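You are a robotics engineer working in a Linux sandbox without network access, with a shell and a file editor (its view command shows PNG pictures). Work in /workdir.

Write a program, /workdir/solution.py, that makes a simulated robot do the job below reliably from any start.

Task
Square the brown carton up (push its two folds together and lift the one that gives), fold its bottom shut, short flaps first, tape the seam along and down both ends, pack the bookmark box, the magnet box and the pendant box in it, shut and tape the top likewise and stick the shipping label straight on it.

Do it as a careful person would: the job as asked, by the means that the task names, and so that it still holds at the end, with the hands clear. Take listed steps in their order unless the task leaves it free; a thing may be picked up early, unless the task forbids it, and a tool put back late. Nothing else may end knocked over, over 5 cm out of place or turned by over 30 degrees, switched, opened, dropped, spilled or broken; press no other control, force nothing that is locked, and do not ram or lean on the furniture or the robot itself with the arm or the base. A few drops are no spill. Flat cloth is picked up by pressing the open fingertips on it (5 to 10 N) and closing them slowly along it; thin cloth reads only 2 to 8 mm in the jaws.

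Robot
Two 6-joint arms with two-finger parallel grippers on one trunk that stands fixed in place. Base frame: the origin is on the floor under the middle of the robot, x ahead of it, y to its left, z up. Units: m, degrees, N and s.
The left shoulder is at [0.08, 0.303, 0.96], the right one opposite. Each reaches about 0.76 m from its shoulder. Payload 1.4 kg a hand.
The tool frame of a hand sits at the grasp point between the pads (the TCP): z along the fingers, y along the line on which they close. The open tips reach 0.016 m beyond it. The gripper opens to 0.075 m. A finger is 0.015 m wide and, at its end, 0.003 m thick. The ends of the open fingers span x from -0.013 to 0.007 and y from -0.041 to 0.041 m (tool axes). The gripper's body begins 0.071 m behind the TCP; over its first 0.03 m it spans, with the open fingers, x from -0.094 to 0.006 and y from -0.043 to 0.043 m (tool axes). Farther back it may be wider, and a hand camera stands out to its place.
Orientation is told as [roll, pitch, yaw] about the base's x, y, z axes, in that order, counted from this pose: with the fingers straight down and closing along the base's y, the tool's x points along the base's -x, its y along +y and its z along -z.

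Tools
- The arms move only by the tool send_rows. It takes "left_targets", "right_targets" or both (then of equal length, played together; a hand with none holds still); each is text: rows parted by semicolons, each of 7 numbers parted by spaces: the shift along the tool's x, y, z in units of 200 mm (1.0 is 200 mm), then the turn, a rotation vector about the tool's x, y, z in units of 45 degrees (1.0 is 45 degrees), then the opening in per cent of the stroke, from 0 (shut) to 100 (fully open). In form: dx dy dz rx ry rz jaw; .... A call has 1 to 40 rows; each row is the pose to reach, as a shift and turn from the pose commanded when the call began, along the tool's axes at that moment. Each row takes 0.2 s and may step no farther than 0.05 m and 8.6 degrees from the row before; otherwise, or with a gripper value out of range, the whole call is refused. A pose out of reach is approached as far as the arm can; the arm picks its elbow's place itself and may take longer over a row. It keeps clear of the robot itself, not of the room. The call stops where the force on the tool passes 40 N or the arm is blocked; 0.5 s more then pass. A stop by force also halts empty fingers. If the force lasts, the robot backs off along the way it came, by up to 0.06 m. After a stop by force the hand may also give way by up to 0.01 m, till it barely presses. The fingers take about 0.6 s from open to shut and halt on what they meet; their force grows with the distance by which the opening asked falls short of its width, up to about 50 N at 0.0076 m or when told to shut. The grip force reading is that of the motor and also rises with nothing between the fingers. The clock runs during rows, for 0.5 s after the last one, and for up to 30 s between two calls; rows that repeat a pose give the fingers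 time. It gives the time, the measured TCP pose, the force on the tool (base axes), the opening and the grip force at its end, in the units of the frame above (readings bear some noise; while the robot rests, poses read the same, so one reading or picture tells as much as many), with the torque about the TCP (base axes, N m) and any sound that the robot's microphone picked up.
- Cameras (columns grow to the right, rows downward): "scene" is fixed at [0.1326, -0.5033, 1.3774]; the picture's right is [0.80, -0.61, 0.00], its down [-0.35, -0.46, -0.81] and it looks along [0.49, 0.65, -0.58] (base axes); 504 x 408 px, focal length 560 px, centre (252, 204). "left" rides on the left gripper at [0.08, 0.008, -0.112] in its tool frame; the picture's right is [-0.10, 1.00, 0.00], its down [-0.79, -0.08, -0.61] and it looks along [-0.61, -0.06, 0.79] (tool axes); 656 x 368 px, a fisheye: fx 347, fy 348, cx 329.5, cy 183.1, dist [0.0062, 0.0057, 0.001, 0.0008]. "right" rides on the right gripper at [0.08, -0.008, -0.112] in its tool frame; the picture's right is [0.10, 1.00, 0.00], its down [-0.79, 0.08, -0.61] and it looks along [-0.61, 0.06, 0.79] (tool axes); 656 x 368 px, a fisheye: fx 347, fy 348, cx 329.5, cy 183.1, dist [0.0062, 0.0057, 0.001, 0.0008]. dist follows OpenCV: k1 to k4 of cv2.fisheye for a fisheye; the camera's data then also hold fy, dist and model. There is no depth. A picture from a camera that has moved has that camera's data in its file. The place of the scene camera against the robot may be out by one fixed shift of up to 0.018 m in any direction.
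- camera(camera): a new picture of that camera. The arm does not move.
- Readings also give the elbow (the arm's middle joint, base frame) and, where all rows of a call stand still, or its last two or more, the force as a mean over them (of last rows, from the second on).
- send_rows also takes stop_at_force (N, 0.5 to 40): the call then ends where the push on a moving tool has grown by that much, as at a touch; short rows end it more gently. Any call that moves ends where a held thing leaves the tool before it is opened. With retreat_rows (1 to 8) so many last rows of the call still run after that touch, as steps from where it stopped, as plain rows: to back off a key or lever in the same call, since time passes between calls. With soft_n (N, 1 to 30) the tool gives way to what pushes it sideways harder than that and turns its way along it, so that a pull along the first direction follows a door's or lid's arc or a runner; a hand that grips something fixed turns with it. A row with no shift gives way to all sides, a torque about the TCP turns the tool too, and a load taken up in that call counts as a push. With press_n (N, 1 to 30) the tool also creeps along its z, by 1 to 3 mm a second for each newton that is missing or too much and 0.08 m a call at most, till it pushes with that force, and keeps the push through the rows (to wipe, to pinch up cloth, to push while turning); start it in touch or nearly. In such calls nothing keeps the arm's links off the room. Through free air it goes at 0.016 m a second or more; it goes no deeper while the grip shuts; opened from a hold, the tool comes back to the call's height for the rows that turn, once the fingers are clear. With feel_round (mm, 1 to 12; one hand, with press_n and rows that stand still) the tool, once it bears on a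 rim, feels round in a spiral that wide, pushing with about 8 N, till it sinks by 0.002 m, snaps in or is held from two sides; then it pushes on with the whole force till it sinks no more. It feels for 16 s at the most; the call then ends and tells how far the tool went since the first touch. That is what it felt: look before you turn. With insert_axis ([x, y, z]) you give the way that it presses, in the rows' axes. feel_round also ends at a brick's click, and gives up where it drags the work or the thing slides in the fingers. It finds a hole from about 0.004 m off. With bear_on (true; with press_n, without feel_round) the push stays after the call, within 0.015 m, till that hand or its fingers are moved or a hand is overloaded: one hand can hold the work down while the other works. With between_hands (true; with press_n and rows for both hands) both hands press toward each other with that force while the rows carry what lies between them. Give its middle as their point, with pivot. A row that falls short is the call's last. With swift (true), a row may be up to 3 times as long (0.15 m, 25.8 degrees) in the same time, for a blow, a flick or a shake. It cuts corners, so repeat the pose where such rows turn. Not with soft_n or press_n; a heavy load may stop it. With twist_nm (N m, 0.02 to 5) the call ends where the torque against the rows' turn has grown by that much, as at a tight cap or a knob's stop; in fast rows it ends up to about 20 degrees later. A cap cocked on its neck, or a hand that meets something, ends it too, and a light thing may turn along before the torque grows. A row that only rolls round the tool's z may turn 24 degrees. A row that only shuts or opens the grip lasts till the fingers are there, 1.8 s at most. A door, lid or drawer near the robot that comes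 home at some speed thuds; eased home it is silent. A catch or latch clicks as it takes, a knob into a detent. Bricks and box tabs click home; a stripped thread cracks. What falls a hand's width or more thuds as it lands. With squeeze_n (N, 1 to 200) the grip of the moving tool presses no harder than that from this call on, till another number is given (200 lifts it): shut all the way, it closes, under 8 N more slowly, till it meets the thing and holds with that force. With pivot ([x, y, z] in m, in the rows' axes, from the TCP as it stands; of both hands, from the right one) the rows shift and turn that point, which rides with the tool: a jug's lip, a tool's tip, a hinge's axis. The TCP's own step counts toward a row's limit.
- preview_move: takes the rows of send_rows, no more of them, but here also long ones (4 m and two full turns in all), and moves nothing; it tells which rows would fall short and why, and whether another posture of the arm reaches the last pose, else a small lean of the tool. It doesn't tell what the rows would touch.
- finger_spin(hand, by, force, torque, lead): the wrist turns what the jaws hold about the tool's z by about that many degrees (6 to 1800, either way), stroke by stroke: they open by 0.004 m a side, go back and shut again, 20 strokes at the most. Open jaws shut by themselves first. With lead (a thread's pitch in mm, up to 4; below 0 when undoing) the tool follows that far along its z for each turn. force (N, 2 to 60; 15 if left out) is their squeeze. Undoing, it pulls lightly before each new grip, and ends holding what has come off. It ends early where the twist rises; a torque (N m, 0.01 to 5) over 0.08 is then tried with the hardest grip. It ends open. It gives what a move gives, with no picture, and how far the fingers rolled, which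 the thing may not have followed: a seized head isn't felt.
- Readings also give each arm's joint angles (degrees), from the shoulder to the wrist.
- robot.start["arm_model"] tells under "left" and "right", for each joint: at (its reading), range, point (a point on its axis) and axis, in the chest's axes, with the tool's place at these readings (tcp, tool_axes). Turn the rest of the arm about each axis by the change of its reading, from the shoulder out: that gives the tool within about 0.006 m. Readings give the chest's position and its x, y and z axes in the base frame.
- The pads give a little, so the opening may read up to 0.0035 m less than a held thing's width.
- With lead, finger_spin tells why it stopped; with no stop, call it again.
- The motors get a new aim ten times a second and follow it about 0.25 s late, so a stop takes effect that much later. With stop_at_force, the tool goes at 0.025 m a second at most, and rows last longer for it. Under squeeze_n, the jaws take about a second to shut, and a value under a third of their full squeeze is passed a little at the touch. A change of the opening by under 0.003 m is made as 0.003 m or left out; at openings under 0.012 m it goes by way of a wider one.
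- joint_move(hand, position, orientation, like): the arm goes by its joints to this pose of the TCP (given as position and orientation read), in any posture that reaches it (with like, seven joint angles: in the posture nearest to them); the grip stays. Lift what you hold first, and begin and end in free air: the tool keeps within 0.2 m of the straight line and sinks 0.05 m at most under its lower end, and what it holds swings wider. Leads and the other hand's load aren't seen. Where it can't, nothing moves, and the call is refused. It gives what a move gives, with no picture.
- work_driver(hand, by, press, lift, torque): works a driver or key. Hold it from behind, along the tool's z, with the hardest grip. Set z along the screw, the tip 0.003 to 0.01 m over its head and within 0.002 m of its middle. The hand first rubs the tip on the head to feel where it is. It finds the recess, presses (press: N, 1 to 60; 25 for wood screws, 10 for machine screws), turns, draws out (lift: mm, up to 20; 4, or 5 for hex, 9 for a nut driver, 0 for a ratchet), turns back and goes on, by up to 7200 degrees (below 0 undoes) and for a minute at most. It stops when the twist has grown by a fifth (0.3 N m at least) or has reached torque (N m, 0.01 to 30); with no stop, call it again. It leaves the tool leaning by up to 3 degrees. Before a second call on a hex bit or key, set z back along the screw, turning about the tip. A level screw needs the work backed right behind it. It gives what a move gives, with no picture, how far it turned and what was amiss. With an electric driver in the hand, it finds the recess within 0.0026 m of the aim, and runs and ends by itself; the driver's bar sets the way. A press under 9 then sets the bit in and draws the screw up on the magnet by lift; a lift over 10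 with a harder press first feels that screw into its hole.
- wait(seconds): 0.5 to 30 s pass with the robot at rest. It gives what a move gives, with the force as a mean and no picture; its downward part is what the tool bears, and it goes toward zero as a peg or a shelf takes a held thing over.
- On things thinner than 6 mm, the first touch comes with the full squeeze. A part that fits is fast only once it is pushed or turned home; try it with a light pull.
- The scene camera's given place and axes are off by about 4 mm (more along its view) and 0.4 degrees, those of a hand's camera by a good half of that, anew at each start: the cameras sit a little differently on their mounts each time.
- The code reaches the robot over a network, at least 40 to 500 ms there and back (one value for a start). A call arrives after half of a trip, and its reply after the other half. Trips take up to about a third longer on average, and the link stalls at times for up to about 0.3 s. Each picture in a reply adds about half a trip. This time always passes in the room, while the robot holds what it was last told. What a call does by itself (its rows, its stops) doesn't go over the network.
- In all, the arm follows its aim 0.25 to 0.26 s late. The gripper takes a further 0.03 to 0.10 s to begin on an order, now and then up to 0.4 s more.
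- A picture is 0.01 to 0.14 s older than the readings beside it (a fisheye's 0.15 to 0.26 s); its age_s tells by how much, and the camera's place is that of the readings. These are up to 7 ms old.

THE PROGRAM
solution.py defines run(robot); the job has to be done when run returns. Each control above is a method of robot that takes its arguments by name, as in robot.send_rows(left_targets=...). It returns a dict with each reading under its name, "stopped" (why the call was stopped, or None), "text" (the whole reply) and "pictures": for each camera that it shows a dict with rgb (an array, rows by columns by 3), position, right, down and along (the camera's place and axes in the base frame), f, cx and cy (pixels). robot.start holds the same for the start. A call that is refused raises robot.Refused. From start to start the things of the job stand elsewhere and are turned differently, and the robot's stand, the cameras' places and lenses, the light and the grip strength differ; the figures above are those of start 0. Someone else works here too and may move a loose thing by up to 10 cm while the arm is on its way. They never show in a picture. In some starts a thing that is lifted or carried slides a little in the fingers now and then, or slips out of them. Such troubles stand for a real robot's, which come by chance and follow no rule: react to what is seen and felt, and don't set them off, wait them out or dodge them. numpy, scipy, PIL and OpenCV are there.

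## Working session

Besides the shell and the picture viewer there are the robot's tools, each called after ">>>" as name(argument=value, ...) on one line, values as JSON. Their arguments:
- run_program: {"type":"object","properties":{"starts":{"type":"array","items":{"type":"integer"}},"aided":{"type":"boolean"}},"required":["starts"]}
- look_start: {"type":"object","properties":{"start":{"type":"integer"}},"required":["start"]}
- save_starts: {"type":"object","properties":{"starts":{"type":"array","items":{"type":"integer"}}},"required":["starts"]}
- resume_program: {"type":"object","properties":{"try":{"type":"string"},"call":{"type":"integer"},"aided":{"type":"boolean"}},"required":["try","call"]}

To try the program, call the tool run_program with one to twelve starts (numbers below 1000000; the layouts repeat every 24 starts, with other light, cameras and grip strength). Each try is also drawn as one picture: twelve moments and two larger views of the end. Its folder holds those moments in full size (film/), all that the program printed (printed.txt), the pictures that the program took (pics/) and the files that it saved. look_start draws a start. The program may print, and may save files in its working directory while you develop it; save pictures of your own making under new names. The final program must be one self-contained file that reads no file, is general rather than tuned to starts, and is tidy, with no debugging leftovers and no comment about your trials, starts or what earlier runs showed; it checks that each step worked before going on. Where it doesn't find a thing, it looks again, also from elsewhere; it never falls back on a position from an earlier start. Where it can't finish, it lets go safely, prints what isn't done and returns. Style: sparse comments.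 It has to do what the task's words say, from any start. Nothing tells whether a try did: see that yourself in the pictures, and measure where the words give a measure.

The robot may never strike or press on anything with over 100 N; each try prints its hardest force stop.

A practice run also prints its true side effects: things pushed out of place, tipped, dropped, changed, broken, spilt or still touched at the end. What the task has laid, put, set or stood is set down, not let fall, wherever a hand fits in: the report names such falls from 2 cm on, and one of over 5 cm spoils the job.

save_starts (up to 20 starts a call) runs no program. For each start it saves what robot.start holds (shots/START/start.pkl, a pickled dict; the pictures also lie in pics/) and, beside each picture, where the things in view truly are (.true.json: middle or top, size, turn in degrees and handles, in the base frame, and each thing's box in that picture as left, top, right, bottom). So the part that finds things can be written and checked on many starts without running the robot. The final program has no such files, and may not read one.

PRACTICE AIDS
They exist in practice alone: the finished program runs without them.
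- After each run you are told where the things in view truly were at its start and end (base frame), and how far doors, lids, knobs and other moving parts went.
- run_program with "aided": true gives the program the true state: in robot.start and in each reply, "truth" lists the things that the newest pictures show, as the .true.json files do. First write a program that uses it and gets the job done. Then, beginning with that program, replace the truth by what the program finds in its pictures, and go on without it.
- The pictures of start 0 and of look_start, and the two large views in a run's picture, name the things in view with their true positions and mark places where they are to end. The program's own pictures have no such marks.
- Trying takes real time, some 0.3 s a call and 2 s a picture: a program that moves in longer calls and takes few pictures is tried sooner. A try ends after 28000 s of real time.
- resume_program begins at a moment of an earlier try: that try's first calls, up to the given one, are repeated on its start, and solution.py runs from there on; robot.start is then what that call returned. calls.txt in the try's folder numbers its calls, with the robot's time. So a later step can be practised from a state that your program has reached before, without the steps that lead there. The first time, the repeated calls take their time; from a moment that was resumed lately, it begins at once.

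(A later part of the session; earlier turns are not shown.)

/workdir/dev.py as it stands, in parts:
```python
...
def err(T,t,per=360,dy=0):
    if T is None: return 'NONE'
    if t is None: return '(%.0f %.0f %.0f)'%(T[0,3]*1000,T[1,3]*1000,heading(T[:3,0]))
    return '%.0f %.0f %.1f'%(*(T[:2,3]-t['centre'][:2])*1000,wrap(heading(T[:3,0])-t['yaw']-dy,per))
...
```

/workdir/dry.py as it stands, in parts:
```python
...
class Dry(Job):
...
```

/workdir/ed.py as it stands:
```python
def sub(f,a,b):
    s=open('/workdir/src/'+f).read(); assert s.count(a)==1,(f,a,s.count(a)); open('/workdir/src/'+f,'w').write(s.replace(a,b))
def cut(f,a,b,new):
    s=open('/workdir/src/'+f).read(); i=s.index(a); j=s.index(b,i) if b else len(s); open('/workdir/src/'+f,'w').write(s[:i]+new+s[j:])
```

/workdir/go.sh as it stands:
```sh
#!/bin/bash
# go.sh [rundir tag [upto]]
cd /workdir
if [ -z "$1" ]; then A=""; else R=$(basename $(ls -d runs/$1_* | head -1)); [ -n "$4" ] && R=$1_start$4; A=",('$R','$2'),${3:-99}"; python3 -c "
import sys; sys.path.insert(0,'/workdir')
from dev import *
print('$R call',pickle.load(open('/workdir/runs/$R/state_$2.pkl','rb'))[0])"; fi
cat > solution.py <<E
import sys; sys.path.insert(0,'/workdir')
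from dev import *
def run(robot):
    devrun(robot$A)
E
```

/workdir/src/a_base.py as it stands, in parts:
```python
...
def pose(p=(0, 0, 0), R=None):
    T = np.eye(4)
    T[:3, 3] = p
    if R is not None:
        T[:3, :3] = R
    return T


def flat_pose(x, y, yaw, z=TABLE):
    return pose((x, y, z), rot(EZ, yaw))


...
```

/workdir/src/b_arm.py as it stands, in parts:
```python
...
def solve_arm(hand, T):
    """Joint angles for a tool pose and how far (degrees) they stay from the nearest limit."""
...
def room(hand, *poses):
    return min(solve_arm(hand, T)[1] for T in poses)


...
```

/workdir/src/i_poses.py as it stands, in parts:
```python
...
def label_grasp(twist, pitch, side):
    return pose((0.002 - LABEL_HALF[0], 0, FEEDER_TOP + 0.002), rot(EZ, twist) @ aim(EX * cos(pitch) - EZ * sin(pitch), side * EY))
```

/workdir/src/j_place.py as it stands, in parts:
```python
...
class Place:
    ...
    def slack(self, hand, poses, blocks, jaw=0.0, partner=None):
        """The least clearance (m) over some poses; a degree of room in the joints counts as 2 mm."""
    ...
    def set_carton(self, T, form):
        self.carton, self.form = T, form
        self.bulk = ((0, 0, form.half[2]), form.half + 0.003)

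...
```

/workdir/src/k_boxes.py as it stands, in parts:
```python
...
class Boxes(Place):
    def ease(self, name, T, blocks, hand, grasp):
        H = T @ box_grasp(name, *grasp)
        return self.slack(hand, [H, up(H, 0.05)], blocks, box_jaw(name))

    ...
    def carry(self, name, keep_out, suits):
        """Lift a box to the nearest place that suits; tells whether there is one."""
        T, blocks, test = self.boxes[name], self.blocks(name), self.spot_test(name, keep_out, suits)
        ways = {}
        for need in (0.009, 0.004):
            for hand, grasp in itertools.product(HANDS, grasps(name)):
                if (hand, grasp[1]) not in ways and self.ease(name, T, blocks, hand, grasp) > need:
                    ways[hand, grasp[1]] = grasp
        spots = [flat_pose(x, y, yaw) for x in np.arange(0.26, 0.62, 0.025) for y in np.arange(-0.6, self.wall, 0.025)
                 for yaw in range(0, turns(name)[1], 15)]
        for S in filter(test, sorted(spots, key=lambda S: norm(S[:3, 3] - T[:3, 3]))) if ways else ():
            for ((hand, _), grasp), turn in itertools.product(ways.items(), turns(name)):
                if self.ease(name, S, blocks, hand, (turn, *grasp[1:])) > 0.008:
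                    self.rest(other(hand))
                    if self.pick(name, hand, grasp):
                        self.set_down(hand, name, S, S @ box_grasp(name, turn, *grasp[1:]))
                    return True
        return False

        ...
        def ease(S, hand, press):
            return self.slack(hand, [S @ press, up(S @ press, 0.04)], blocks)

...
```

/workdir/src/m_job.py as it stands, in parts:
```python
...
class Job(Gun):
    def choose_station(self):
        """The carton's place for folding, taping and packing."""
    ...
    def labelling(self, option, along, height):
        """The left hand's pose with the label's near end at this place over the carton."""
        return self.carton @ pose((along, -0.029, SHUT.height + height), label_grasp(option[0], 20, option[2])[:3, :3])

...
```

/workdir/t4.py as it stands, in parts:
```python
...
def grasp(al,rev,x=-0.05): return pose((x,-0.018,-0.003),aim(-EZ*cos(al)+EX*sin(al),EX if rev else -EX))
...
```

```bash
cd /workdir && python3 - <<'E'
from ed import *
sub('k_boxes.py','''                if self.ease(name, S, blocks, hand, (turn, *grasp[1:])) > 0.008:
''','''                across = self.form is not None and hand == "left" and S[1, 3] < self.station[1, 3]
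                if not across and self.ease(name, S, blocks, hand, (turn, *grasp[1:])) > 0.008:
''')
E
cat > t43.py <<'E'
from dry import *
for n in range(24):
    j=Dry(n)
    try: j.choose_station()
    except Failed: j.station=flat_pose(0.43,-0.13,-89)
    j.boxes={}; j.set_carton(j.station,SHUT)
    blocks=j.blocks('label'); res=[]
    for option in [(twist, pitch, side) for twist in (0, -12, 12, -24, 24) for pitch in (30, 38) for side in (1, -1)]:
        H=j.label@label_grasp(*option)
        res.append((min(j.slack("left", [H, H @ pose((0, 0, -0.045))], blocks, 0.025),room("left", j.labelling(option, -0.057, 0.013), j.labelling(option, -0.045, 0.11)) * 0.002),option,room('left',H),room('left',H@pose((0,0,-0.045))),room("left", j.labelling(option, -0.057, 0.013), j.labelling(option, -0.045, 0.11))))
    ok=[r for r in res if r[0]>=0.012]; b=ok[0] if ok else max(res)
    print(n,err(j.label,None),'wall %.2f'%j.wall,'%.3f'%b[0],b[1],np.round(b[2:],0))
E
python3 t43.py; timeout 300 python3 dry.py 17 14
```

```text
0 (638 317 2) wall 0.57 0.049 (0, 30, -1) [31. 31. 34.]
1 (540 128 -20) wall 0.49 0.050 (0, 30, -1) [32. 25. 34.]
2 (649 108 -11) wall 0.41 0.047 (0, 30, -1) [26. 26. 34.]
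3 (563 77 35) wall 0.41 -0.012 (-24, 30, -1) [-2. -6. 19.]
4 (649 190 15) wall 0.41 0.017 (0, 30, -1) [11.  8. 34.]
5 (643 242 3) wall 0.45 0.049 (0, 30, -1) [25. 24. 34.]
6 (728 212 23) wall 0.41 0.031 (-12, 30, -1) [16. 15. 24.]
7 (593 274 3) wall 0.41 0.035 (0, 30, -1) [27. 27. 34.]
8 (641 85 27) wall 0.41 0.013 (-24, 38, -1) [ 8.  7. 19.]
9 (685 110 0) wall 0.41 0.027 (0, 30, -1) [18. 17. 36.]
10 (540 227 -23) wall 0.41 0.029 (12, 30, 1) [28. 18. 14.]
11 (585 160 0) wall 0.41 0.037 (0, 30, -1) [20. 19. 34.]
12 (585 210 0) wall 0.43 0.047 (0, 30, -1) [24. 23. 34.]
13 (595 138 -3) wall 0.41 0.039 (0, 30, -1) [21. 20. 36.]
14 (558 91 -23) wall 0.41 0.052 (0, 30, -1) [32. 32. 35.]
15 (525 185 5) wall 0.41 0.013 (0, 30, 1) [38. 30.  7.]
16 (657 132 -13) wall 0.41 0.047 (0, 30, -1) [29. 29. 34.]
17 (611 96 -7) wall 0.41 0.036 (0, 30, -1) [21. 20. 34.]
18 (591 194 -3) wall 0.41 0.049 (0, 30, -1) [25. 25. 34.]
19 (585 210 0) wall 0.41 0.047 (0, 30, -1) [24. 23. 34.]
20 (635 210 0) wall 0.46 0.048 (0, 30, -1) [24. 24. 34.]
21 (534 174 12) wall 0.41 0.034 (-12, 30, -1) [18. 17. 25.]
22 (633 -336 -45) wall 0.41 -0.077 (12, 30, -1) [-38. -19.  46.]
23 (681 124 -23) wall 0.41 0.043 (0, 30, -1) [36. 37. 33.]
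17 cpu 78 sim 824 calls 326 ok pitch [36, 20] D (456 -178 -117)
     9 odd: squaring :OUT OF REACH right [ 26.  55.  58.  89. 130.  73.] .. squaring :OUT OF REACH right [ 25.  52.  62.  88. 132.  72.]
14 cpu 68 sim 798 calls 314 ok pitch [20, 20] D (388 -163 -96)
```

```bash
cd /workdir && python3 - <<'E'
from ed import *
sub('m_job.py','''for twist in (0, -12, 12, -24, 24) for pitch in (30, 38) for side''','''for twist in (0, -12, 12, -24, 24, -35, 35) for pitch in (30, 38) for side''')
E
sed -i 's/(0, -12, 12, -24, 24)/(0, -12, 12, -24, 24, -35, 35)/' t43.py; python3 t43.py | sed -n '4p;9p'; ./go.sh; (nohup python3 dry.py 15 18 19 20 23 > dry.out 2>&1 &)
```

```text
3 (563 77 35) wall 0.41 -0.012 (-24, 30, -1) [-2. -6. 19.]
8 (641 85 27) wall 0.41 0.013 (-24, 38, -1) [ 8.  7. 19.]
```

```bash
cd /workdir && cat > t44.py <<'E'
from dry import *
j=Dry(3); j.choose_station(); j.boxes={}; j.set_carton(j.station,SHUT); blocks=j.blocks('label')
for option in [(twist, pitch, side) for twist in (0,-24,-35,-45) for pitch in (30, 38,46) for side in (1, -1)]:
    H=j.label@label_grasp(*option)
    print(option,solve_arm('left',H)[0].round(),round(room('left',H)),round(room('left',H@pose((0,0,-0.045)))),round(room("left", j.labelling(option, -0.057, 0.013), j.labelling(option, -0.045, 0.11))),'%.3f'%j.slack("left", [H, H @ pose((0, 0, -0.045))], blocks, 0.025), 'R',round(room('right',H,H@pose((0,0,-0.045)))))
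E
python3 t44.py
```

```text
(0, 30, 1) [ 46.  68.  56.  40. 149. -18.] 27 24 4 -0.035 R 30
(0, 30, -1) [ 44.  49.  95.  17. 148. 158.] -40 -50 34 -0.100 R 32
(0, 38, 1) [ 44.  68.  52.  47. 141. -17.] 23 21 4 -0.023 R 30
(0, 38, -1) [ 42.  47.  93.  24. 140. 160.] -42 -49 34 -0.097 R 33
(0, 46, 1) [ 43.  68.  47.  53. 133. -17.] 18 16 4 -0.017 R 30
(0, 46, -1) [ 40.  46.  90.  30. 132. 160.] -42 -47 34 -0.094 R 34
(-24, 30, 1) [ 45.  51.  96. -11. 136. -53.] 42 39 -41 -0.035 R 11
(-24, 30, -1) [ 38.  41. 119. -29. 131. 120.] -2 -6 19 -0.012 R 50
(-24, 38, 1) [ 44.  50.  91.   3. 130. -49.] 48 46 -41 -0.026 R 8
(-24, 38, -1) [ 36.  39. 114. -14. 125. 124.] -6 -10 19 -0.019 R 53
(-24, 46, 1) [ 42.  50.  84.  15. 124. -46.] 54 53 -41 -0.019 R 6
(-24, 46, -1) [ 35.  38. 108.  -0. 120. 126.] -8 -12 19 -0.023 R 51
(-35, 30, 1) [ 44.  47. 107. -25. 127. -65.] 51 48 -52 -0.035 R -1
(-35, 30, -1) [ 34.  40. 123. -39. 119. 109.] 9 7 -28 0.006 R 43
(-35, 38, 1) [ 42.  45. 102. -10. 122. -61.] 56 54 -52 -0.026 R -4
(-35, 38, -1) [ 33.  37. 119. -23. 115. 112.] 6 4 -28 0.008 R 47
(-35, 46, 1) [ 41.  45.  95.   4. 117. -58.] 60 59 -52 -0.019 R -7
(-35, 46, -1) [ 32.  36. 112.  -8. 111. 114.] 4 2 -28 0.004 R 39
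(-45, 30, 1) [ 41.  45. 114. -35. 117. -73.] 45 47 -33 -0.034 R -14
(-45, 30, -1) [ 30.  40. 125. -44. 107. 100.] 18 16 -53 0.006 R 36
(-45, 38, 1) [ 41.  42. 109. -19. 114. -70.] 48 50 -33 -0.026 R -18
(-45, 38, -1) [ 29.  37. 120. -28. 105. 102.] 16 15 -53 0.019 R 32
(-45, 46, 1) [ 40.  42. 102.  -4. 110. -68.] 50 52 -33 -0.017 R -20
(-45, 46, -1) [ 29.  36. 114. -12. 103. 104.] 14 13 -53 0.027 R 23
```

```bash
cd /workdir && cat > t44.py <<'E'
from dry import *
j=Dry(3); j.choose_station(); j.boxes={}; j.set_carton(j.station,SHUT); blocks=j.blocks('label')
for twist in (-24,-28,-32,-36,-42):
  for pitch in (20,26,32):
    T=[j.carton @ pose((a, -0.029, SHUT.height + h), label_grasp(twist, pitch, -1)[:3, :3]) for a,h in ((-0.057,0.013),(-0.045,0.11))]
    print(twist,pitch,[(solve_arm('left',t)[0].round(),round(solve_arm('left',t)[1])) for t in T])
E
python3 t44.py; cat dry.out
```

```text
-24 20 [(array([29., 62., 65., 37., 21., 18.]), 19), (array([30., 55., 55., 50., 21., 21.]), 19)]
-24 26 [(array([30., 61., 62., 43., 27., 16.]), 25), (array([31., 57., 49., 59., 27., 18.]), 20)]
-24 32 [(array([31., 60., 60., 48., 33., 15.]), 31), (array([32., 58., 42., 66., 33., 17.]), 13)]
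-28 20 [(array([29., 68., 51., 54., 20.,  7.]), 18), (array([31., 65., 36., 69., 20., 10.]), 7)]
-28 26 [(array([30., 67., 50., 57., 26.,  7.]), 21), (array([31., 67., 28., 76., 26., 10.]), -1)]
-28 32 [(array([31., 66., 48., 59., 32.,  8.]), 19), (array([32., 71., 16., 84., 32., 10.]), -14)]
-32 20 [(array([30., 81., 26., 76., 20., -4.]), -2), (array([31., 75., 16., 89., 20., -0.]), -20)]
-32 26 [(array([31., 77., 30., 74., 26., -1.]), 1), (array([32., 73., 16., 89., 26.,  1.]), -21)]
-32 32 [(array([31., 75., 31., 74., 32.,  1.]), 2), (array([33., 72., 16., 90., 32.,  3.]), -22)]
-36 20 [(array([ 30.,  86.,  16.,  91.,  21., -14.]), -23), (array([ 31.,  76.,  16.,  98.,  20., -11.]), -31)]
-36 26 [(array([31., 84., 16., 88., 26., -9.]), -20), (array([32., 74., 16., 96., 26., -7.]), -30)]
-36 32 [(array([32., 82., 16., 87., 32., -6.]), -19), (array([33., 72., 16., 95., 32., -4.]), -31)]
-42 20 [(array([ 31.,  87.,  16., 103.,  22., -28.]), -38), (array([ 32.,  77.,  16., 110.,  22., -25.]), -46)]
-42 26 [(array([ 32.,  85.,  16.,  98.,  28., -21.]), -34), (array([ 33.,  75.,  16., 106.,  27., -19.]), -44)]
-42 32 [(array([ 32.,  83.,  16.,  95.,  33., -16.]), -31), (array([ 33.,  73.,  16., 103.,  33., -14.]), -42)]
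```

>>> run_program(starts=[36,30,37,19,32,25], aided=true)

```text
start 36: the program ran to its end; ended at 1296 s after 567 calls; force stops 0; side effects: none; picture: runs/064_start36/film.png
truly, at the start (base frame, m): brown carton middle [0.435, -0.005, 0.742], turned -90.0 degrees; bookmark box middle [0.373, 0.164, 0.751], turned -6.0 degrees; brown carton inside top [0.39, -0.005, 0.818], turned -90.0 degrees; magnet box middle [0.326, 0.285, 0.755], turned 40.0 degrees; pendant box middle [0.451, 0.324, 0.757], turned -140.0 degrees; shipping label middle [0.585, 0.21, 0.815], turned -90.0 degrees; brown carton front bottom flap middle [0.346, -0.005, 0.742], turned to 0.0 degrees (shut 90.0, open 0.0); brown carton left bottom flap middle [0.35, 0.03, 0.748], turned to 0.0 degrees (shut 90.0, open 0.0); brown carton back bottom flap middle [0.346, -0.155, 0.751], turned to 0.0 degrees (shut 90.0, open 0.0); brown carton right bottom flap middle [0.35, -0.19, 0.744], turned to -0.0 degrees (shut 90.0, open 0.0); brown carton left wall middle [0.435, 0.03, 0.748], turned to 2.0 degrees (shut 90.0, open 0.0); brown carton back wall middle [0.435, -0.155, 0.751], turned to 178.0 degrees (shut 90.0, open 0.0); brown carton right wall middle [0.435, -0.19, 0.744], turned to 2.0 degrees (shut 90.0, open 0.0); brown carton left top flap middle [0.52, 0.03, 0.748], turned to 0.0 degrees (shut 90.0, open 0.0); brown carton front top flap middle [0.524, -0.005, 0.742], turned to 0.0 degrees (shut 90.0, open 0.0); label feeder middle [0.611, 0.21, 0.777], turned -90.0 degrees
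truly, at the end (base frame, m): brown carton middle [0.511, -0.123, 0.792], turned -91.0 degrees; shipping label middle [0.412, -0.125, 0.845], turned 180.0 degrees; brown carton right top flap middle [0.431, -0.197, 0.839], turned to 90.0 degrees (shut 90.0, open 0.0); brown carton back top flap middle [0.395, -0.126, 0.843], turned to 90.3 degrees (shut 90.0, open 0.0); brown carton right wall middle [0.431, -0.236, 0.792], turned to 87.4 degrees (shut 90.0, open 0.0); brown carton front top flap middle [0.473, -0.122, 0.843], turned to 90.2 degrees (shut 90.0, open 0.0); brown carton back wall middle [0.357, -0.125, 0.792], turned to 92.6 degrees (shut 90.0, open 0.0); brown carton left top flap middle [0.437, -0.05, 0.839], turned to 90.0 degrees (shut 90.0, open 0.0); red tape gun middle [0.482, -0.417, 0.769], turned 3.0 degrees; label feeder middle [0.611, 0.21, 0.777], turned -90.0 degrees; brown carton left wall middle [0.437, -0.012, 0.792], turned to 87.4 degrees (shut 90.0, open 0.0)
truly, parts that move: brown carton front bottom flap turns from 90 (shut) to 0 (open) degrees: 0 at the start, 0 to 90.3 on the way, 90 at the end; brown carton left bottom flap turns from 90 (shut) to 0 (open) degrees: 0 at the start, 0 to 142.1 on the way, 89.7 at the end; brown carton back bottom flap turns from 90 (shut) to 0 (open) degrees: 0 at the start, 0 to 90.3 on the way, 90.1 at the end; brown carton right bottom flap turns from 90 (shut) to 0 (open) degrees: -0 at the start, -0 to 144.9 on the way, 89.8 at the end; brown carton left wall turns from 90 (shut) to 0 (open) degrees: 2 at the start, 2 to 135 on the way, 87.4 at the end; brown carton back wall turns from 90 (shut) to 0 (open) degrees: 178 at the start, 45 to 178 on the way, 92.6 at the end; brown carton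 right wall turns from 90 (shut) to 0 (open) degrees: 2 at the start, 2 to 135 on the way, 87.4 at the end; brown carton left top flap turns from 90 (shut) to 0 (open) degrees: 0 at the start, 0 to 140.3 on the way, 90 at the end

start 30: the program ran to its end; ended at 1383 s after 653 calls; force stops 0; side effects: none; picture: runs/064_start30/film.png
truly, at the start (base frame, m): brown carton middle [0.463, -0.002, 0.742], turned -78.0 degrees; bookmark box middle [0.568, 0.233, 0.751], turned -91.0 degrees; brown carton inside top [0.419, -0.012, 0.818], turned -78.0 degrees; magnet box middle [0.447, 0.265, 0.755], turned 39.0 degrees; pendant box middle [0.676, -0.068, 0.757], turned 87.0 degrees; shipping label middle [0.728, 0.212, 0.815], turned -67.0 degrees; brown carton left bottom flap middle [0.372, 0.014, 0.748], turned to 0.0 degrees (shut 90.0, open 0.0); brown carton left wall middle [0.455, 0.032, 0.748], turned to 2.0 degrees (shut 90.0, open 0.0); brown carton front bottom flap middle [0.376, -0.021, 0.742], turned to 0.0 degrees (shut 90.0, open 0.0); brown carton left top flap middle [0.538, 0.05, 0.748], turned to 0.0 degrees (shut 90.0, open 0.0); brown carton front top flap middle [0.549, 0.017, 0.742], turned to 0.0 degrees (shut 90.0, open 0.0); brown carton right bottom flap middle [0.419, -0.201, 0.744], turned to -0.0 degrees (shut 90.0, open 0.0); brown carton back bottom flap middle [0.408, -0.168, 0.751], turned to 0.0 degrees (shut 90.0, open 0.0); red tape gun middle [0.58, -0.464, 0.769], turned 4.0 degrees; brown carton back wall middle [0.494, -0.149, 0.751], turned to 178.0 degrees (shut 90.0, open 0.0); brown carton back top flap middle [0.581, -0.13, 0.751], turned to 0.0 degrees (shut 90.0, open 0.0)
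truly, at the end (base frame, m): shipping label middle [0.429, -0.157, 0.845], turned -180.0 degrees; brown carton right top flap middle [0.46, -0.217, 0.839], turned to 90.0 degrees (shut 90.0, open 0.0); brown carton back top flap middle [0.42, -0.147, 0.843], turned to 90.3 degrees (shut 90.0, open 0.0); brown carton right wall middle [0.463, -0.255, 0.792], turned to 88.0 degrees (shut 90.0, open 0.0); brown carton front top flap middle [0.497, -0.139, 0.843], turned to 90.2 degrees (shut 90.0, open 0.0); brown carton back wall middle [0.382, -0.148, 0.792], turned to 92.0 degrees (shut 90.0, open 0.0); brown carton left top flap middle [0.457, -0.07, 0.839], turned to 90.0 degrees (shut 90.0, open 0.0); brown carton left wall middle [0.455, -0.031, 0.792], turned to 88.0 degrees (shut 90.0, open 0.0); red tape gun middle [0.583, -0.465, 0.769], turned 4.0 degrees
truly, parts that move: brown carton left bottom flap turns from 90 (shut) to 0 (open) degrees: 0 at the start, 0 to 142.4 on the way, 89.7 at the end; brown carton left wall turns from 90 (shut) to 0 (open) degrees: 2 at the start, 2 to 135 on the way, 88 at the end; brown carton front bottom flap turns from 90 (shut) to 0 (open) degrees: 0 at the start, -0.2 to 90.3 on the way, 90.3 at the end; brown carton left top flap turns from 90 (shut) to 0 (open) degrees: 0 at the start, 0 to 145.6 on the way, 90 at the end; brown carton front top flap turns from 90 (shut) to 0 (open) degrees: 0 at the start, -0.6 to 90.3 on the way, 90.2 at the end; brown carton right bottom flap turns from 90 (shut) to 0 (open) degrees: -0 at the start, -0 to 146.3 on the way, 89.8 at the end; brown carton back bottom flap turns from 90 (shut) to 0 (open) degrees: 0 at the start, -1.5 to 90.3 on the way, 90 at the end; brown carton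 back wall turns from 90 (shut) to 0 (open) degrees: 178 at the start, 45 to 178 on the way, 92 at the end

start 37: the program ran to its end; ended at 1009 s after 493 calls; force stops 0; side effects: none; picture: runs/064_start37/film.png
truly, at the start (base frame, m): brown carton middle [0.418, -0.168, 0.742], turned -98.0 degrees; bookmark box middle [0.469, 0.026, 0.751], turned 7.0 degrees; brown carton inside top [0.374, -0.162, 0.818], turned -98.0 degrees; magnet box middle [0.397, 0.139, 0.755], turned 37.0 degrees; pendant box middle [0.674, -0.015, 0.757], turned -102.0 degrees; shipping label middle [0.595, 0.138, 0.815], turned -93.0 degrees; brown carton back wall middle [0.398, -0.317, 0.751], turned to 178.0 degrees (shut 90.0, open 0.0); brown carton back bottom flap middle [0.31, -0.305, 0.751], turned to 0.0 degrees (shut 90.0, open 0.0); brown carton front bottom flap middle [0.33, -0.156, 0.742], turned to 0.0 degrees (shut 90.0, open 0.0); brown carton right bottom flap middle [0.309, -0.34, 0.744], turned to -0.0 degrees (shut 90.0, open 0.0); brown carton right wall middle [0.393, -0.352, 0.744], turned to 2.0 degrees (shut 90.0, open 0.0); brown carton left bottom flap middle [0.339, -0.122, 0.748], turned to 0.0 degrees (shut 90.0, open 0.0); brown carton left wall middle [0.423, -0.133, 0.748], turned to 2.0 degrees (shut 90.0, open 0.0); brown carton back top flap middle [0.486, -0.329, 0.751], turned to 0.0 degrees (shut 90.0, open 0.0); brown carton front top flap middle [0.506, -0.18, 0.742], turned to 0.0 degrees (shut 90.0, open 0.0); brown carton right top flap middle [0.477, -0.363, 0.744], turned to -0.0 degrees (shut 90.0, open 0.0)
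truly, at the end (base frame, m): brown carton middle [0.367, -0.151, 0.866], turned -89.0 degrees; bookmark box middle [0.614, -0.25, 0.751], turned 81.0 degrees; brown carton inside top [0.444, -0.149, 0.911], turned -89.0 degrees; magnet box middle [0.395, 0.144, 0.755], turned 33.0 degrees; pendant box middle [0.674, -0.015, 0.757], turned -102.0 degrees; shipping label middle [0.595, 0.138, 0.815], turned -93.0 degrees; brown carton back bottom flap middle [0.507, -0.152, 0.953], turned to 22.0 degrees (shut 90.0, open 0.0); brown carton front bottom flap middle [0.375, -0.15, 0.954], turned to 11.9 degrees (shut 90.0, open 0.0); brown carton right bottom flap middle [0.447, -0.225, 0.915], turned to 86.8 degrees (shut 90.0, open 0.0); brown carton left bottom flap middle [0.441, -0.078, 0.916], turned to 86.3 degrees (shut 90.0, open 0.0); brown carton left wall middle [0.442, -0.039, 0.866], turned to 88.2 degrees (shut 90.0, open 0.0); brown carton back wall middle [0.521, -0.152, 0.866], turned to 91.8 degrees (shut 90.0, open 0.0); brown carton right wall middle [0.446, -0.263, 0.866], turned to 88.2 degrees (shut 90.0, open 0.0); brown carton left top flap middle [0.442, -0.04, 0.782], turned to 1.4 degrees (shut 90.0, open 0.0); brown carton front top flap middle [0.367, -0.151, 0.778], turned to 0.1 degrees (shut 90.0, open 0.0); brown carton back top flap middle [0.52, -0.152, 0.778], turned to 1.2 degrees (shut 90.0, open 0.0)
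truly, parts that move: brown carton back wall turns from 90 (shut) to 0 (open) degrees: 178 at the start, 45 to 178 on the way, 91.8 at the end; brown carton back bottom flap turns from 90 (shut) to 0 (open) degrees: 0 at the start, 0 to 61.1 on the way, 22 at the end; brown carton front bottom flap turns from 90 (shut) to 0 (open) degrees: 0 at the start, 0 to 37.1 on the way, 11.9 at the end; brown carton right bottom flap turns from 90 (shut) to 0 (open) degrees: -0 at the start, -0 to 144.5 on the way, 86.8 at the end; brown carton right wall turns from 90 (shut) to 0 (open) degrees: 2 at the start, 2 to 135 on the way, 88.2 at the end; brown carton left bottom flap turns from 90 (shut) to 0 (open) degrees: 0 at the start, 0 to 142.2 on the way, 86.3 at the end; brown carton left wall turns from 90 (shut) to 0 (open) degrees: 2 at the start, 2 to 135 on the way, 88.2 at the end; brown carton back top flap turns from 90 (shut) to 0 (open) degrees: 0 at the start, 0 to 9.7 on the way, 1.2 at the end

start 19: the program ran to its end; ended at 452 s after 235 calls; force stops 0; side effects: order gun is still touched; picture: runs/064_start19/film.png
truly, at the start (base frame, m): brown carton middle [0.435, -0.005, 0.742], turned -90.0 degrees; bookmark box middle [0.498, 0.222, 0.751], turned 97.0 degrees; brown carton inside top [0.39, -0.005, 0.818], turned -90.0 degrees; magnet box middle [0.325, 0.236, 0.755], turned -41.0 degrees; pendant box middle [0.606, 0.106, 0.757], turned 83.0 degrees; shipping label middle [0.585, 0.21, 0.815], turned -90.0 degrees; brown carton back bottom flap middle [0.346, -0.155, 0.751], turned to 0.0 degrees (shut 90.0, open 0.0); brown carton front bottom flap middle [0.346, -0.005, 0.742], turned to 0.0 degrees (shut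 90.0, open 0.0); brown carton left bottom flap middle [0.35, 0.03, 0.748], turned to 0.0 degrees (shut 90.0, open 0.0); brown carton right bottom flap middle [0.35, -0.19, 0.744], turned to -0.0 degrees (shut 90.0, open 0.0); brown carton back wall middle [0.435, -0.155, 0.751], turned to 178.0 degrees (shut 90.0, open 0.0); brown carton left wall middle [0.435, 0.03, 0.748], turned to 2.0 degrees (shut 90.0, open 0.0); brown carton right wall middle [0.435, -0.19, 0.744], turned to 2.0 degrees (shut 90.0, open 0.0); brown carton back top flap middle [0.524, -0.155, 0.751], turned to 0.0 degrees (shut 90.0, open 0.0); brown carton front top flap middle [0.524, -0.005, 0.742], turned to 0.0 degrees (shut 90.0, open 0.0); brown carton left top flap middle [0.52, 0.03, 0.748], turned to 0.0 degrees (shut 90.0, open 0.0)
truly, at the end (base frame, m): brown carton middle [0.33, -0.132, 0.866], turned -94.0 degrees; bookmark box middle [0.498, 0.222, 0.751], turned 97.0 degrees; brown carton inside top [0.407, -0.138, 0.911], turned -94.0 degrees; magnet box middle [0.325, 0.236, 0.755], turned -41.0 degrees; pendant box middle [0.606, 0.106, 0.757], turned 83.0 degrees; shipping label middle [0.585, 0.21, 0.815], turned -90.0 degrees; brown carton front bottom flap middle [0.368, -0.135, 0.917], turned to 90.3 degrees (shut 90.0, open 0.0); red tape gun middle [0.437, 0.123, 0.943], turned -95.0 degrees; brown carton left bottom flap middle [0.411, -0.067, 0.913], turned to 90.0 degrees (shut 90.0, open 0.0); brown carton back bottom flap middle [0.445, -0.145, 0.917], turned to 90.2 degrees (shut 90.0, open 0.0); brown carton left wall middle [0.415, -0.029, 0.866], turned to 88.1 degrees (shut 90.0, open 0.0); brown carton right bottom flap middle [0.403, -0.214, 0.913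], turned to 90.0 degrees (shut 90.0, open 0.0); brown carton back wall middle [0.483, -0.148, 0.866], turned to 91.9 degrees (shut 90.0, open 0.0); brown carton right wall middle [0.399, -0.252, 0.866], turned to 88.1 degrees (shut 90.0, open 0.0); brown carton front top flap middle [0.331, -0.133, 0.778], turned to 0.6 degrees (shut 90.0, open 0.0); brown carton left top flap middle [0.415, -0.029, 0.782], turned to -0.0 degrees (shut 90.0, open 0.0)
truly, parts that move: brown carton back bottom flap turns from 90 (shut) to 0 (open) degrees: 0 at the start, -1.5 to 90.3 on the way, 90.2 at the end; brown carton front bottom flap turns from 90 (shut) to 0 (open) degrees: 0 at the start, -0.6 to 90.3 on the way, 90.3 at the end; brown carton left bottom flap turns from 90 (shut) to 0 (open) degrees: 0 at the start, 0 to 143.8 on the way, 90 at the end; brown carton right bottom flap turns from 90 (shut) to 0 (open) degrees: -0 at the start, -0 to 144.4 on the way, 90 at the end; brown carton back wall turns from 90 (shut) to 0 (open) degrees: 178 at the start, 45 to 178 on the way, 91.9 at the end; brown carton left wall turns from 90 (shut) to 0 (open) degrees: 2 at the start, 2 to 135 on the way, 88.1 at the end; brown carton right wall turns from 90 (shut) to 0 (open) degrees: 2 at the start, 2 to 135 on the way, 88.1 at the end; brown carton back top flap turns from 90 (shut) to 0 (open) degrees: 0 at the start, 0 to 2.1 on the way, 1.1 at the end

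start 32: the program ran to its end; ended at 1234 s after 579 calls; force stops 0; side effects: none; picture: runs/064_start32/film.png
truly, at the start (base frame, m): brown carton middle [0.376, -0.109, 0.742], turned -71.0 degrees; bookmark box middle [0.515, 0.172, 0.751], turned -111.0 degrees; brown carton inside top [0.333, -0.123, 0.818], turned -71.0 degrees; magnet box middle [0.349, 0.135, 0.755], turned 18.0 degrees; pendant box middle [0.585, -0.11, 0.757], turned -163.0 degrees; shipping label middle [0.641, 0.085, 0.815], turned -63.0 degrees; brown carton left bottom flap middle [0.284, -0.103, 0.748], turned to 0.0 degrees (shut 90.0, open 0.0); brown carton front bottom flap middle [0.292, -0.138, 0.742], turned to 0.0 degrees (shut 90.0, open 0.0); brown carton left wall middle [0.364, -0.075, 0.748], turned to 2.0 degrees (shut 90.0, open 0.0); brown carton left top flap middle [0.444, -0.048, 0.748], turned to 0.0 degrees (shut 90.0, open 0.0); brown carton back bottom flap middle [0.341, -0.279, 0.751], turned to 0.0 degrees (shut 90.0, open 0.0); brown carton back wall middle [0.425, -0.25, 0.751], turned to 178.0 degrees (shut 90.0, open 0.0); brown carton front top flap middle [0.46, -0.079, 0.742], turned to 0.0 degrees (shut 90.0, open 0.0); brown carton right bottom flap middle [0.356, -0.311, 0.744], turned to -0.0 degrees (shut 90.0, open 0.0); brown carton right wall middle [0.436, -0.284, 0.744], turned to 2.0 degrees (shut 90.0, open 0.0); brown carton back top flap middle [0.509, -0.221, 0.751], turned to 0.0 degrees (shut 90.0, open 0.0)
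truly, at the end (base frame, m): bookmark box middle [0.517, 0.18, 0.751], turned -112.0 degrees; brown carton inside top [0.342, -0.029, 0.818], turned -78.0 degrees; magnet box middle [0.349, 0.135, 0.755], turned 18.0 degrees; pendant box middle [0.398, -0.445, 0.757], turned 88.0 degrees; shipping label middle [0.641, 0.085, 0.815], turned -63.0 degrees; brown carton back wall middle [0.415, -0.156, 0.803], turned to 157.6 degrees (shut 90.0, open 0.0); brown carton back bottom flap middle [0.328, -0.174, 0.803], turned to 0.1 degrees (shut 90.0, open 0.0); brown carton back top flap middle [0.502, -0.137, 0.803], turned to 0.1 degrees (shut 90.0, open 0.0); brown carton right wall middle [0.423, -0.196, 0.77], turned to 22.4 degrees (shut 90.0, open 0.0); brown carton right bottom flap middle [0.34, -0.214, 0.771], turned to 0.9 degrees (shut 90.0, open 0.0); brown carton right top flap middle [0.506, -0.178, 0.771], turned to 1.1 degrees (shut 90.0, open 0.0); brown carton left wall middle [0.377, 0.021, 0.774], turned to 22.4 degrees (shut 90.0, open 0.0); brown carton front bottom flap middle [0.299, -0.038, 0.742], turned to 0.0 degrees (shut 90.0, open 0.0); brown carton front top flap middle [0.473, -0.001, 0.742], turned to 0.1 degrees (shut 90.0, open 0.0); brown carton left bottom flap middle [0.294, 0.003, 0.774], turned to 0.4 degrees (shut 90.0, open 0.0); brown carton left top flap middle [0.46, 0.038, 0.774], turned to 0.3 degrees (shut 90.0, open 0.0)
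truly, parts that move: brown carton left bottom flap turns from 90 (shut) to 0 (open) degrees: 0 at the start, 0 to 0.4 on the way, 0.4 at the end; brown carton front bottom flap turns from 90 (shut) to 0 (open) degrees: 0 at the start, 0 to 0.2 on the way, 0 at the end; brown carton left wall turns from 90 (shut) to 0 (open) degrees: 2 at the start, 2 to 83.6 on the way, 22.4 at the end; brown carton left top flap turns from 90 (shut) to 0 (open) degrees: 0 at the start, 0 to 0.3 on the way, 0.3 at the end; brown carton back bottom flap turns from 90 (shut) to 0 (open) degrees: 0 at the start, -0.1 to 0.1 on the way, 0.1 at the end; brown carton back wall turns from 90 (shut) to 0 (open) degrees: 178 at the start, 96.4 to 178 on the way, 157.6 at the end; brown carton front top flap turns from 90 (shut) to 0 (open) degrees: 0 at the start, -0.1 to 0.1 on the way, 0.1 at the end; brown carton right bottom flap turns from 90 (shut) to 0 (open) degrees: -0 at the start, -0 to 1 on the way, 0.9 at the end

start 25: the program ran to its end; ended at 1126 s after 539 calls; force stops 0; side effects: none; picture: runs/064_start25/film.png
truly, at the start (base frame, m): brown carton middle [0.359, -0.075, 0.742], turned -83.0 degrees; bookmark box middle [0.398, 0.344, 0.751], turned 74.0 degrees; brown carton inside top [0.315, -0.081, 0.818], turned -83.0 degrees; magnet box middle [0.403, 0.149, 0.755], turned -177.0 degrees; pendant box middle [0.579, -0.071, 0.757], turned 59.0 degrees; shipping label middle [0.54, 0.128, 0.815], turned -110.0 degrees; brown carton left bottom flap middle [0.27, -0.051, 0.748], turned to 0.0 degrees (shut 90.0, open 0.0); brown carton front bottom flap middle [0.271, -0.087, 0.742], turned to 0.0 degrees (shut 90.0, open 0.0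); brown carton left wall middle [0.354, -0.04, 0.748], turned to 2.0 degrees (shut 90.0, open 0.0); brown carton back bottom flap middle [0.29, -0.235, 0.751], turned to 0.0 degrees (shut 90.0, open 0.0); brown carton left top flap middle [0.439, -0.03, 0.748], turned to 0.0 degrees (shut 90.0, open 0.0); brown carton back wall middle [0.378, -0.224, 0.751], turned to 178.0 degrees (shut 90.0, open 0.0); brown carton front top flap middle [0.447, -0.064, 0.742], turned to 0.0 degrees (shut 90.0, open 0.0); brown carton right bottom flap middle [0.298, -0.27, 0.744], turned to -0.0 degrees (shut 90.0, open 0.0); brown carton right wall middle [0.383, -0.259, 0.744], turned to 2.0 degrees (shut 90.0, open 0.0); label feeder middle [0.564, 0.119, 0.777], turned -110.0 degrees
truly, at the end (base frame, m): brown carton middle [0.509, -0.133, 0.792], turned -93.0 degrees; shipping label middle [0.407, -0.137, 0.845], turned 179.0 degrees; brown carton right top flap middle [0.428, -0.205, 0.839], turned to 90.0 degrees (shut 90.0, open 0.0); brown carton back top flap middle [0.394, -0.132, 0.843], turned to 90.3 degrees (shut 90.0, open 0.0); brown carton right wall middle [0.427, -0.244, 0.792], turned to 88.5 degrees (shut 90.0, open 0.0); brown carton front top flap middle [0.471, -0.132, 0.843], turned to 90.2 degrees (shut 90.0, open 0.0); brown carton back wall middle [0.356, -0.13, 0.792], turned to 91.5 degrees (shut 90.0, open 0.0); brown carton left top flap middle [0.437, -0.058, 0.839], turned to 90.0 degrees (shut 90.0, open 0.0); red tape gun middle [0.422, -0.441, 0.769], turned -8.0 degrees; label feeder middle [0.564, 0.119, 0.777], turned -110.0 degrees; brown carton left wall middle [0.437, -0.02, 0.792], turned to 88.5 degrees (shut 90.0, open 0.0);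 brown carton left bottom flap middle [0.437, -0.058, 0.745], turned to 89.7 degrees (shut 90.0, open 0.0)
truly, parts that move: brown carton left bottom flap turns from 90 (shut) to 0 (open) degrees: 0 at the start, 0 to 139.3 on the way, 89.7 at the end; brown carton front bottom flap turns from 90 (shut) to 0 (open) degrees: 0 at the start, -1.8 to 90.3 on the way, 90.2 at the end; brown carton left wall turns from 90 (shut) to 0 (open) degrees: 2 at the start, 2 to 135 on the way, 88.5 at the end; brown carton back bottom flap turns from 90 (shut) to 0 (open) degrees: 0 at the start, -1.5 to 90.3 on the way, 90.2 at the end; brown carton left top flap turns from 90 (shut) to 0 (open) degrees: 0 at the start, 0 to 138.6 on the way, 90 at the end; brown carton back wall turns from 90 (shut) to 0 (open) degrees: 178 at the start, 45 to 178 on the way, 91.5 at the end; brown carton front top flap turns from 90 (shut) to 0 (open) degrees: 0 at the start, -1.5 to 90.3 on the way, 90.2 at the end; brown carton right bottom flap turns from 90 (shut) to 0 (open) degrees: -0 at the start, -0 to 141.8 on the way, 89.8 at the end
```

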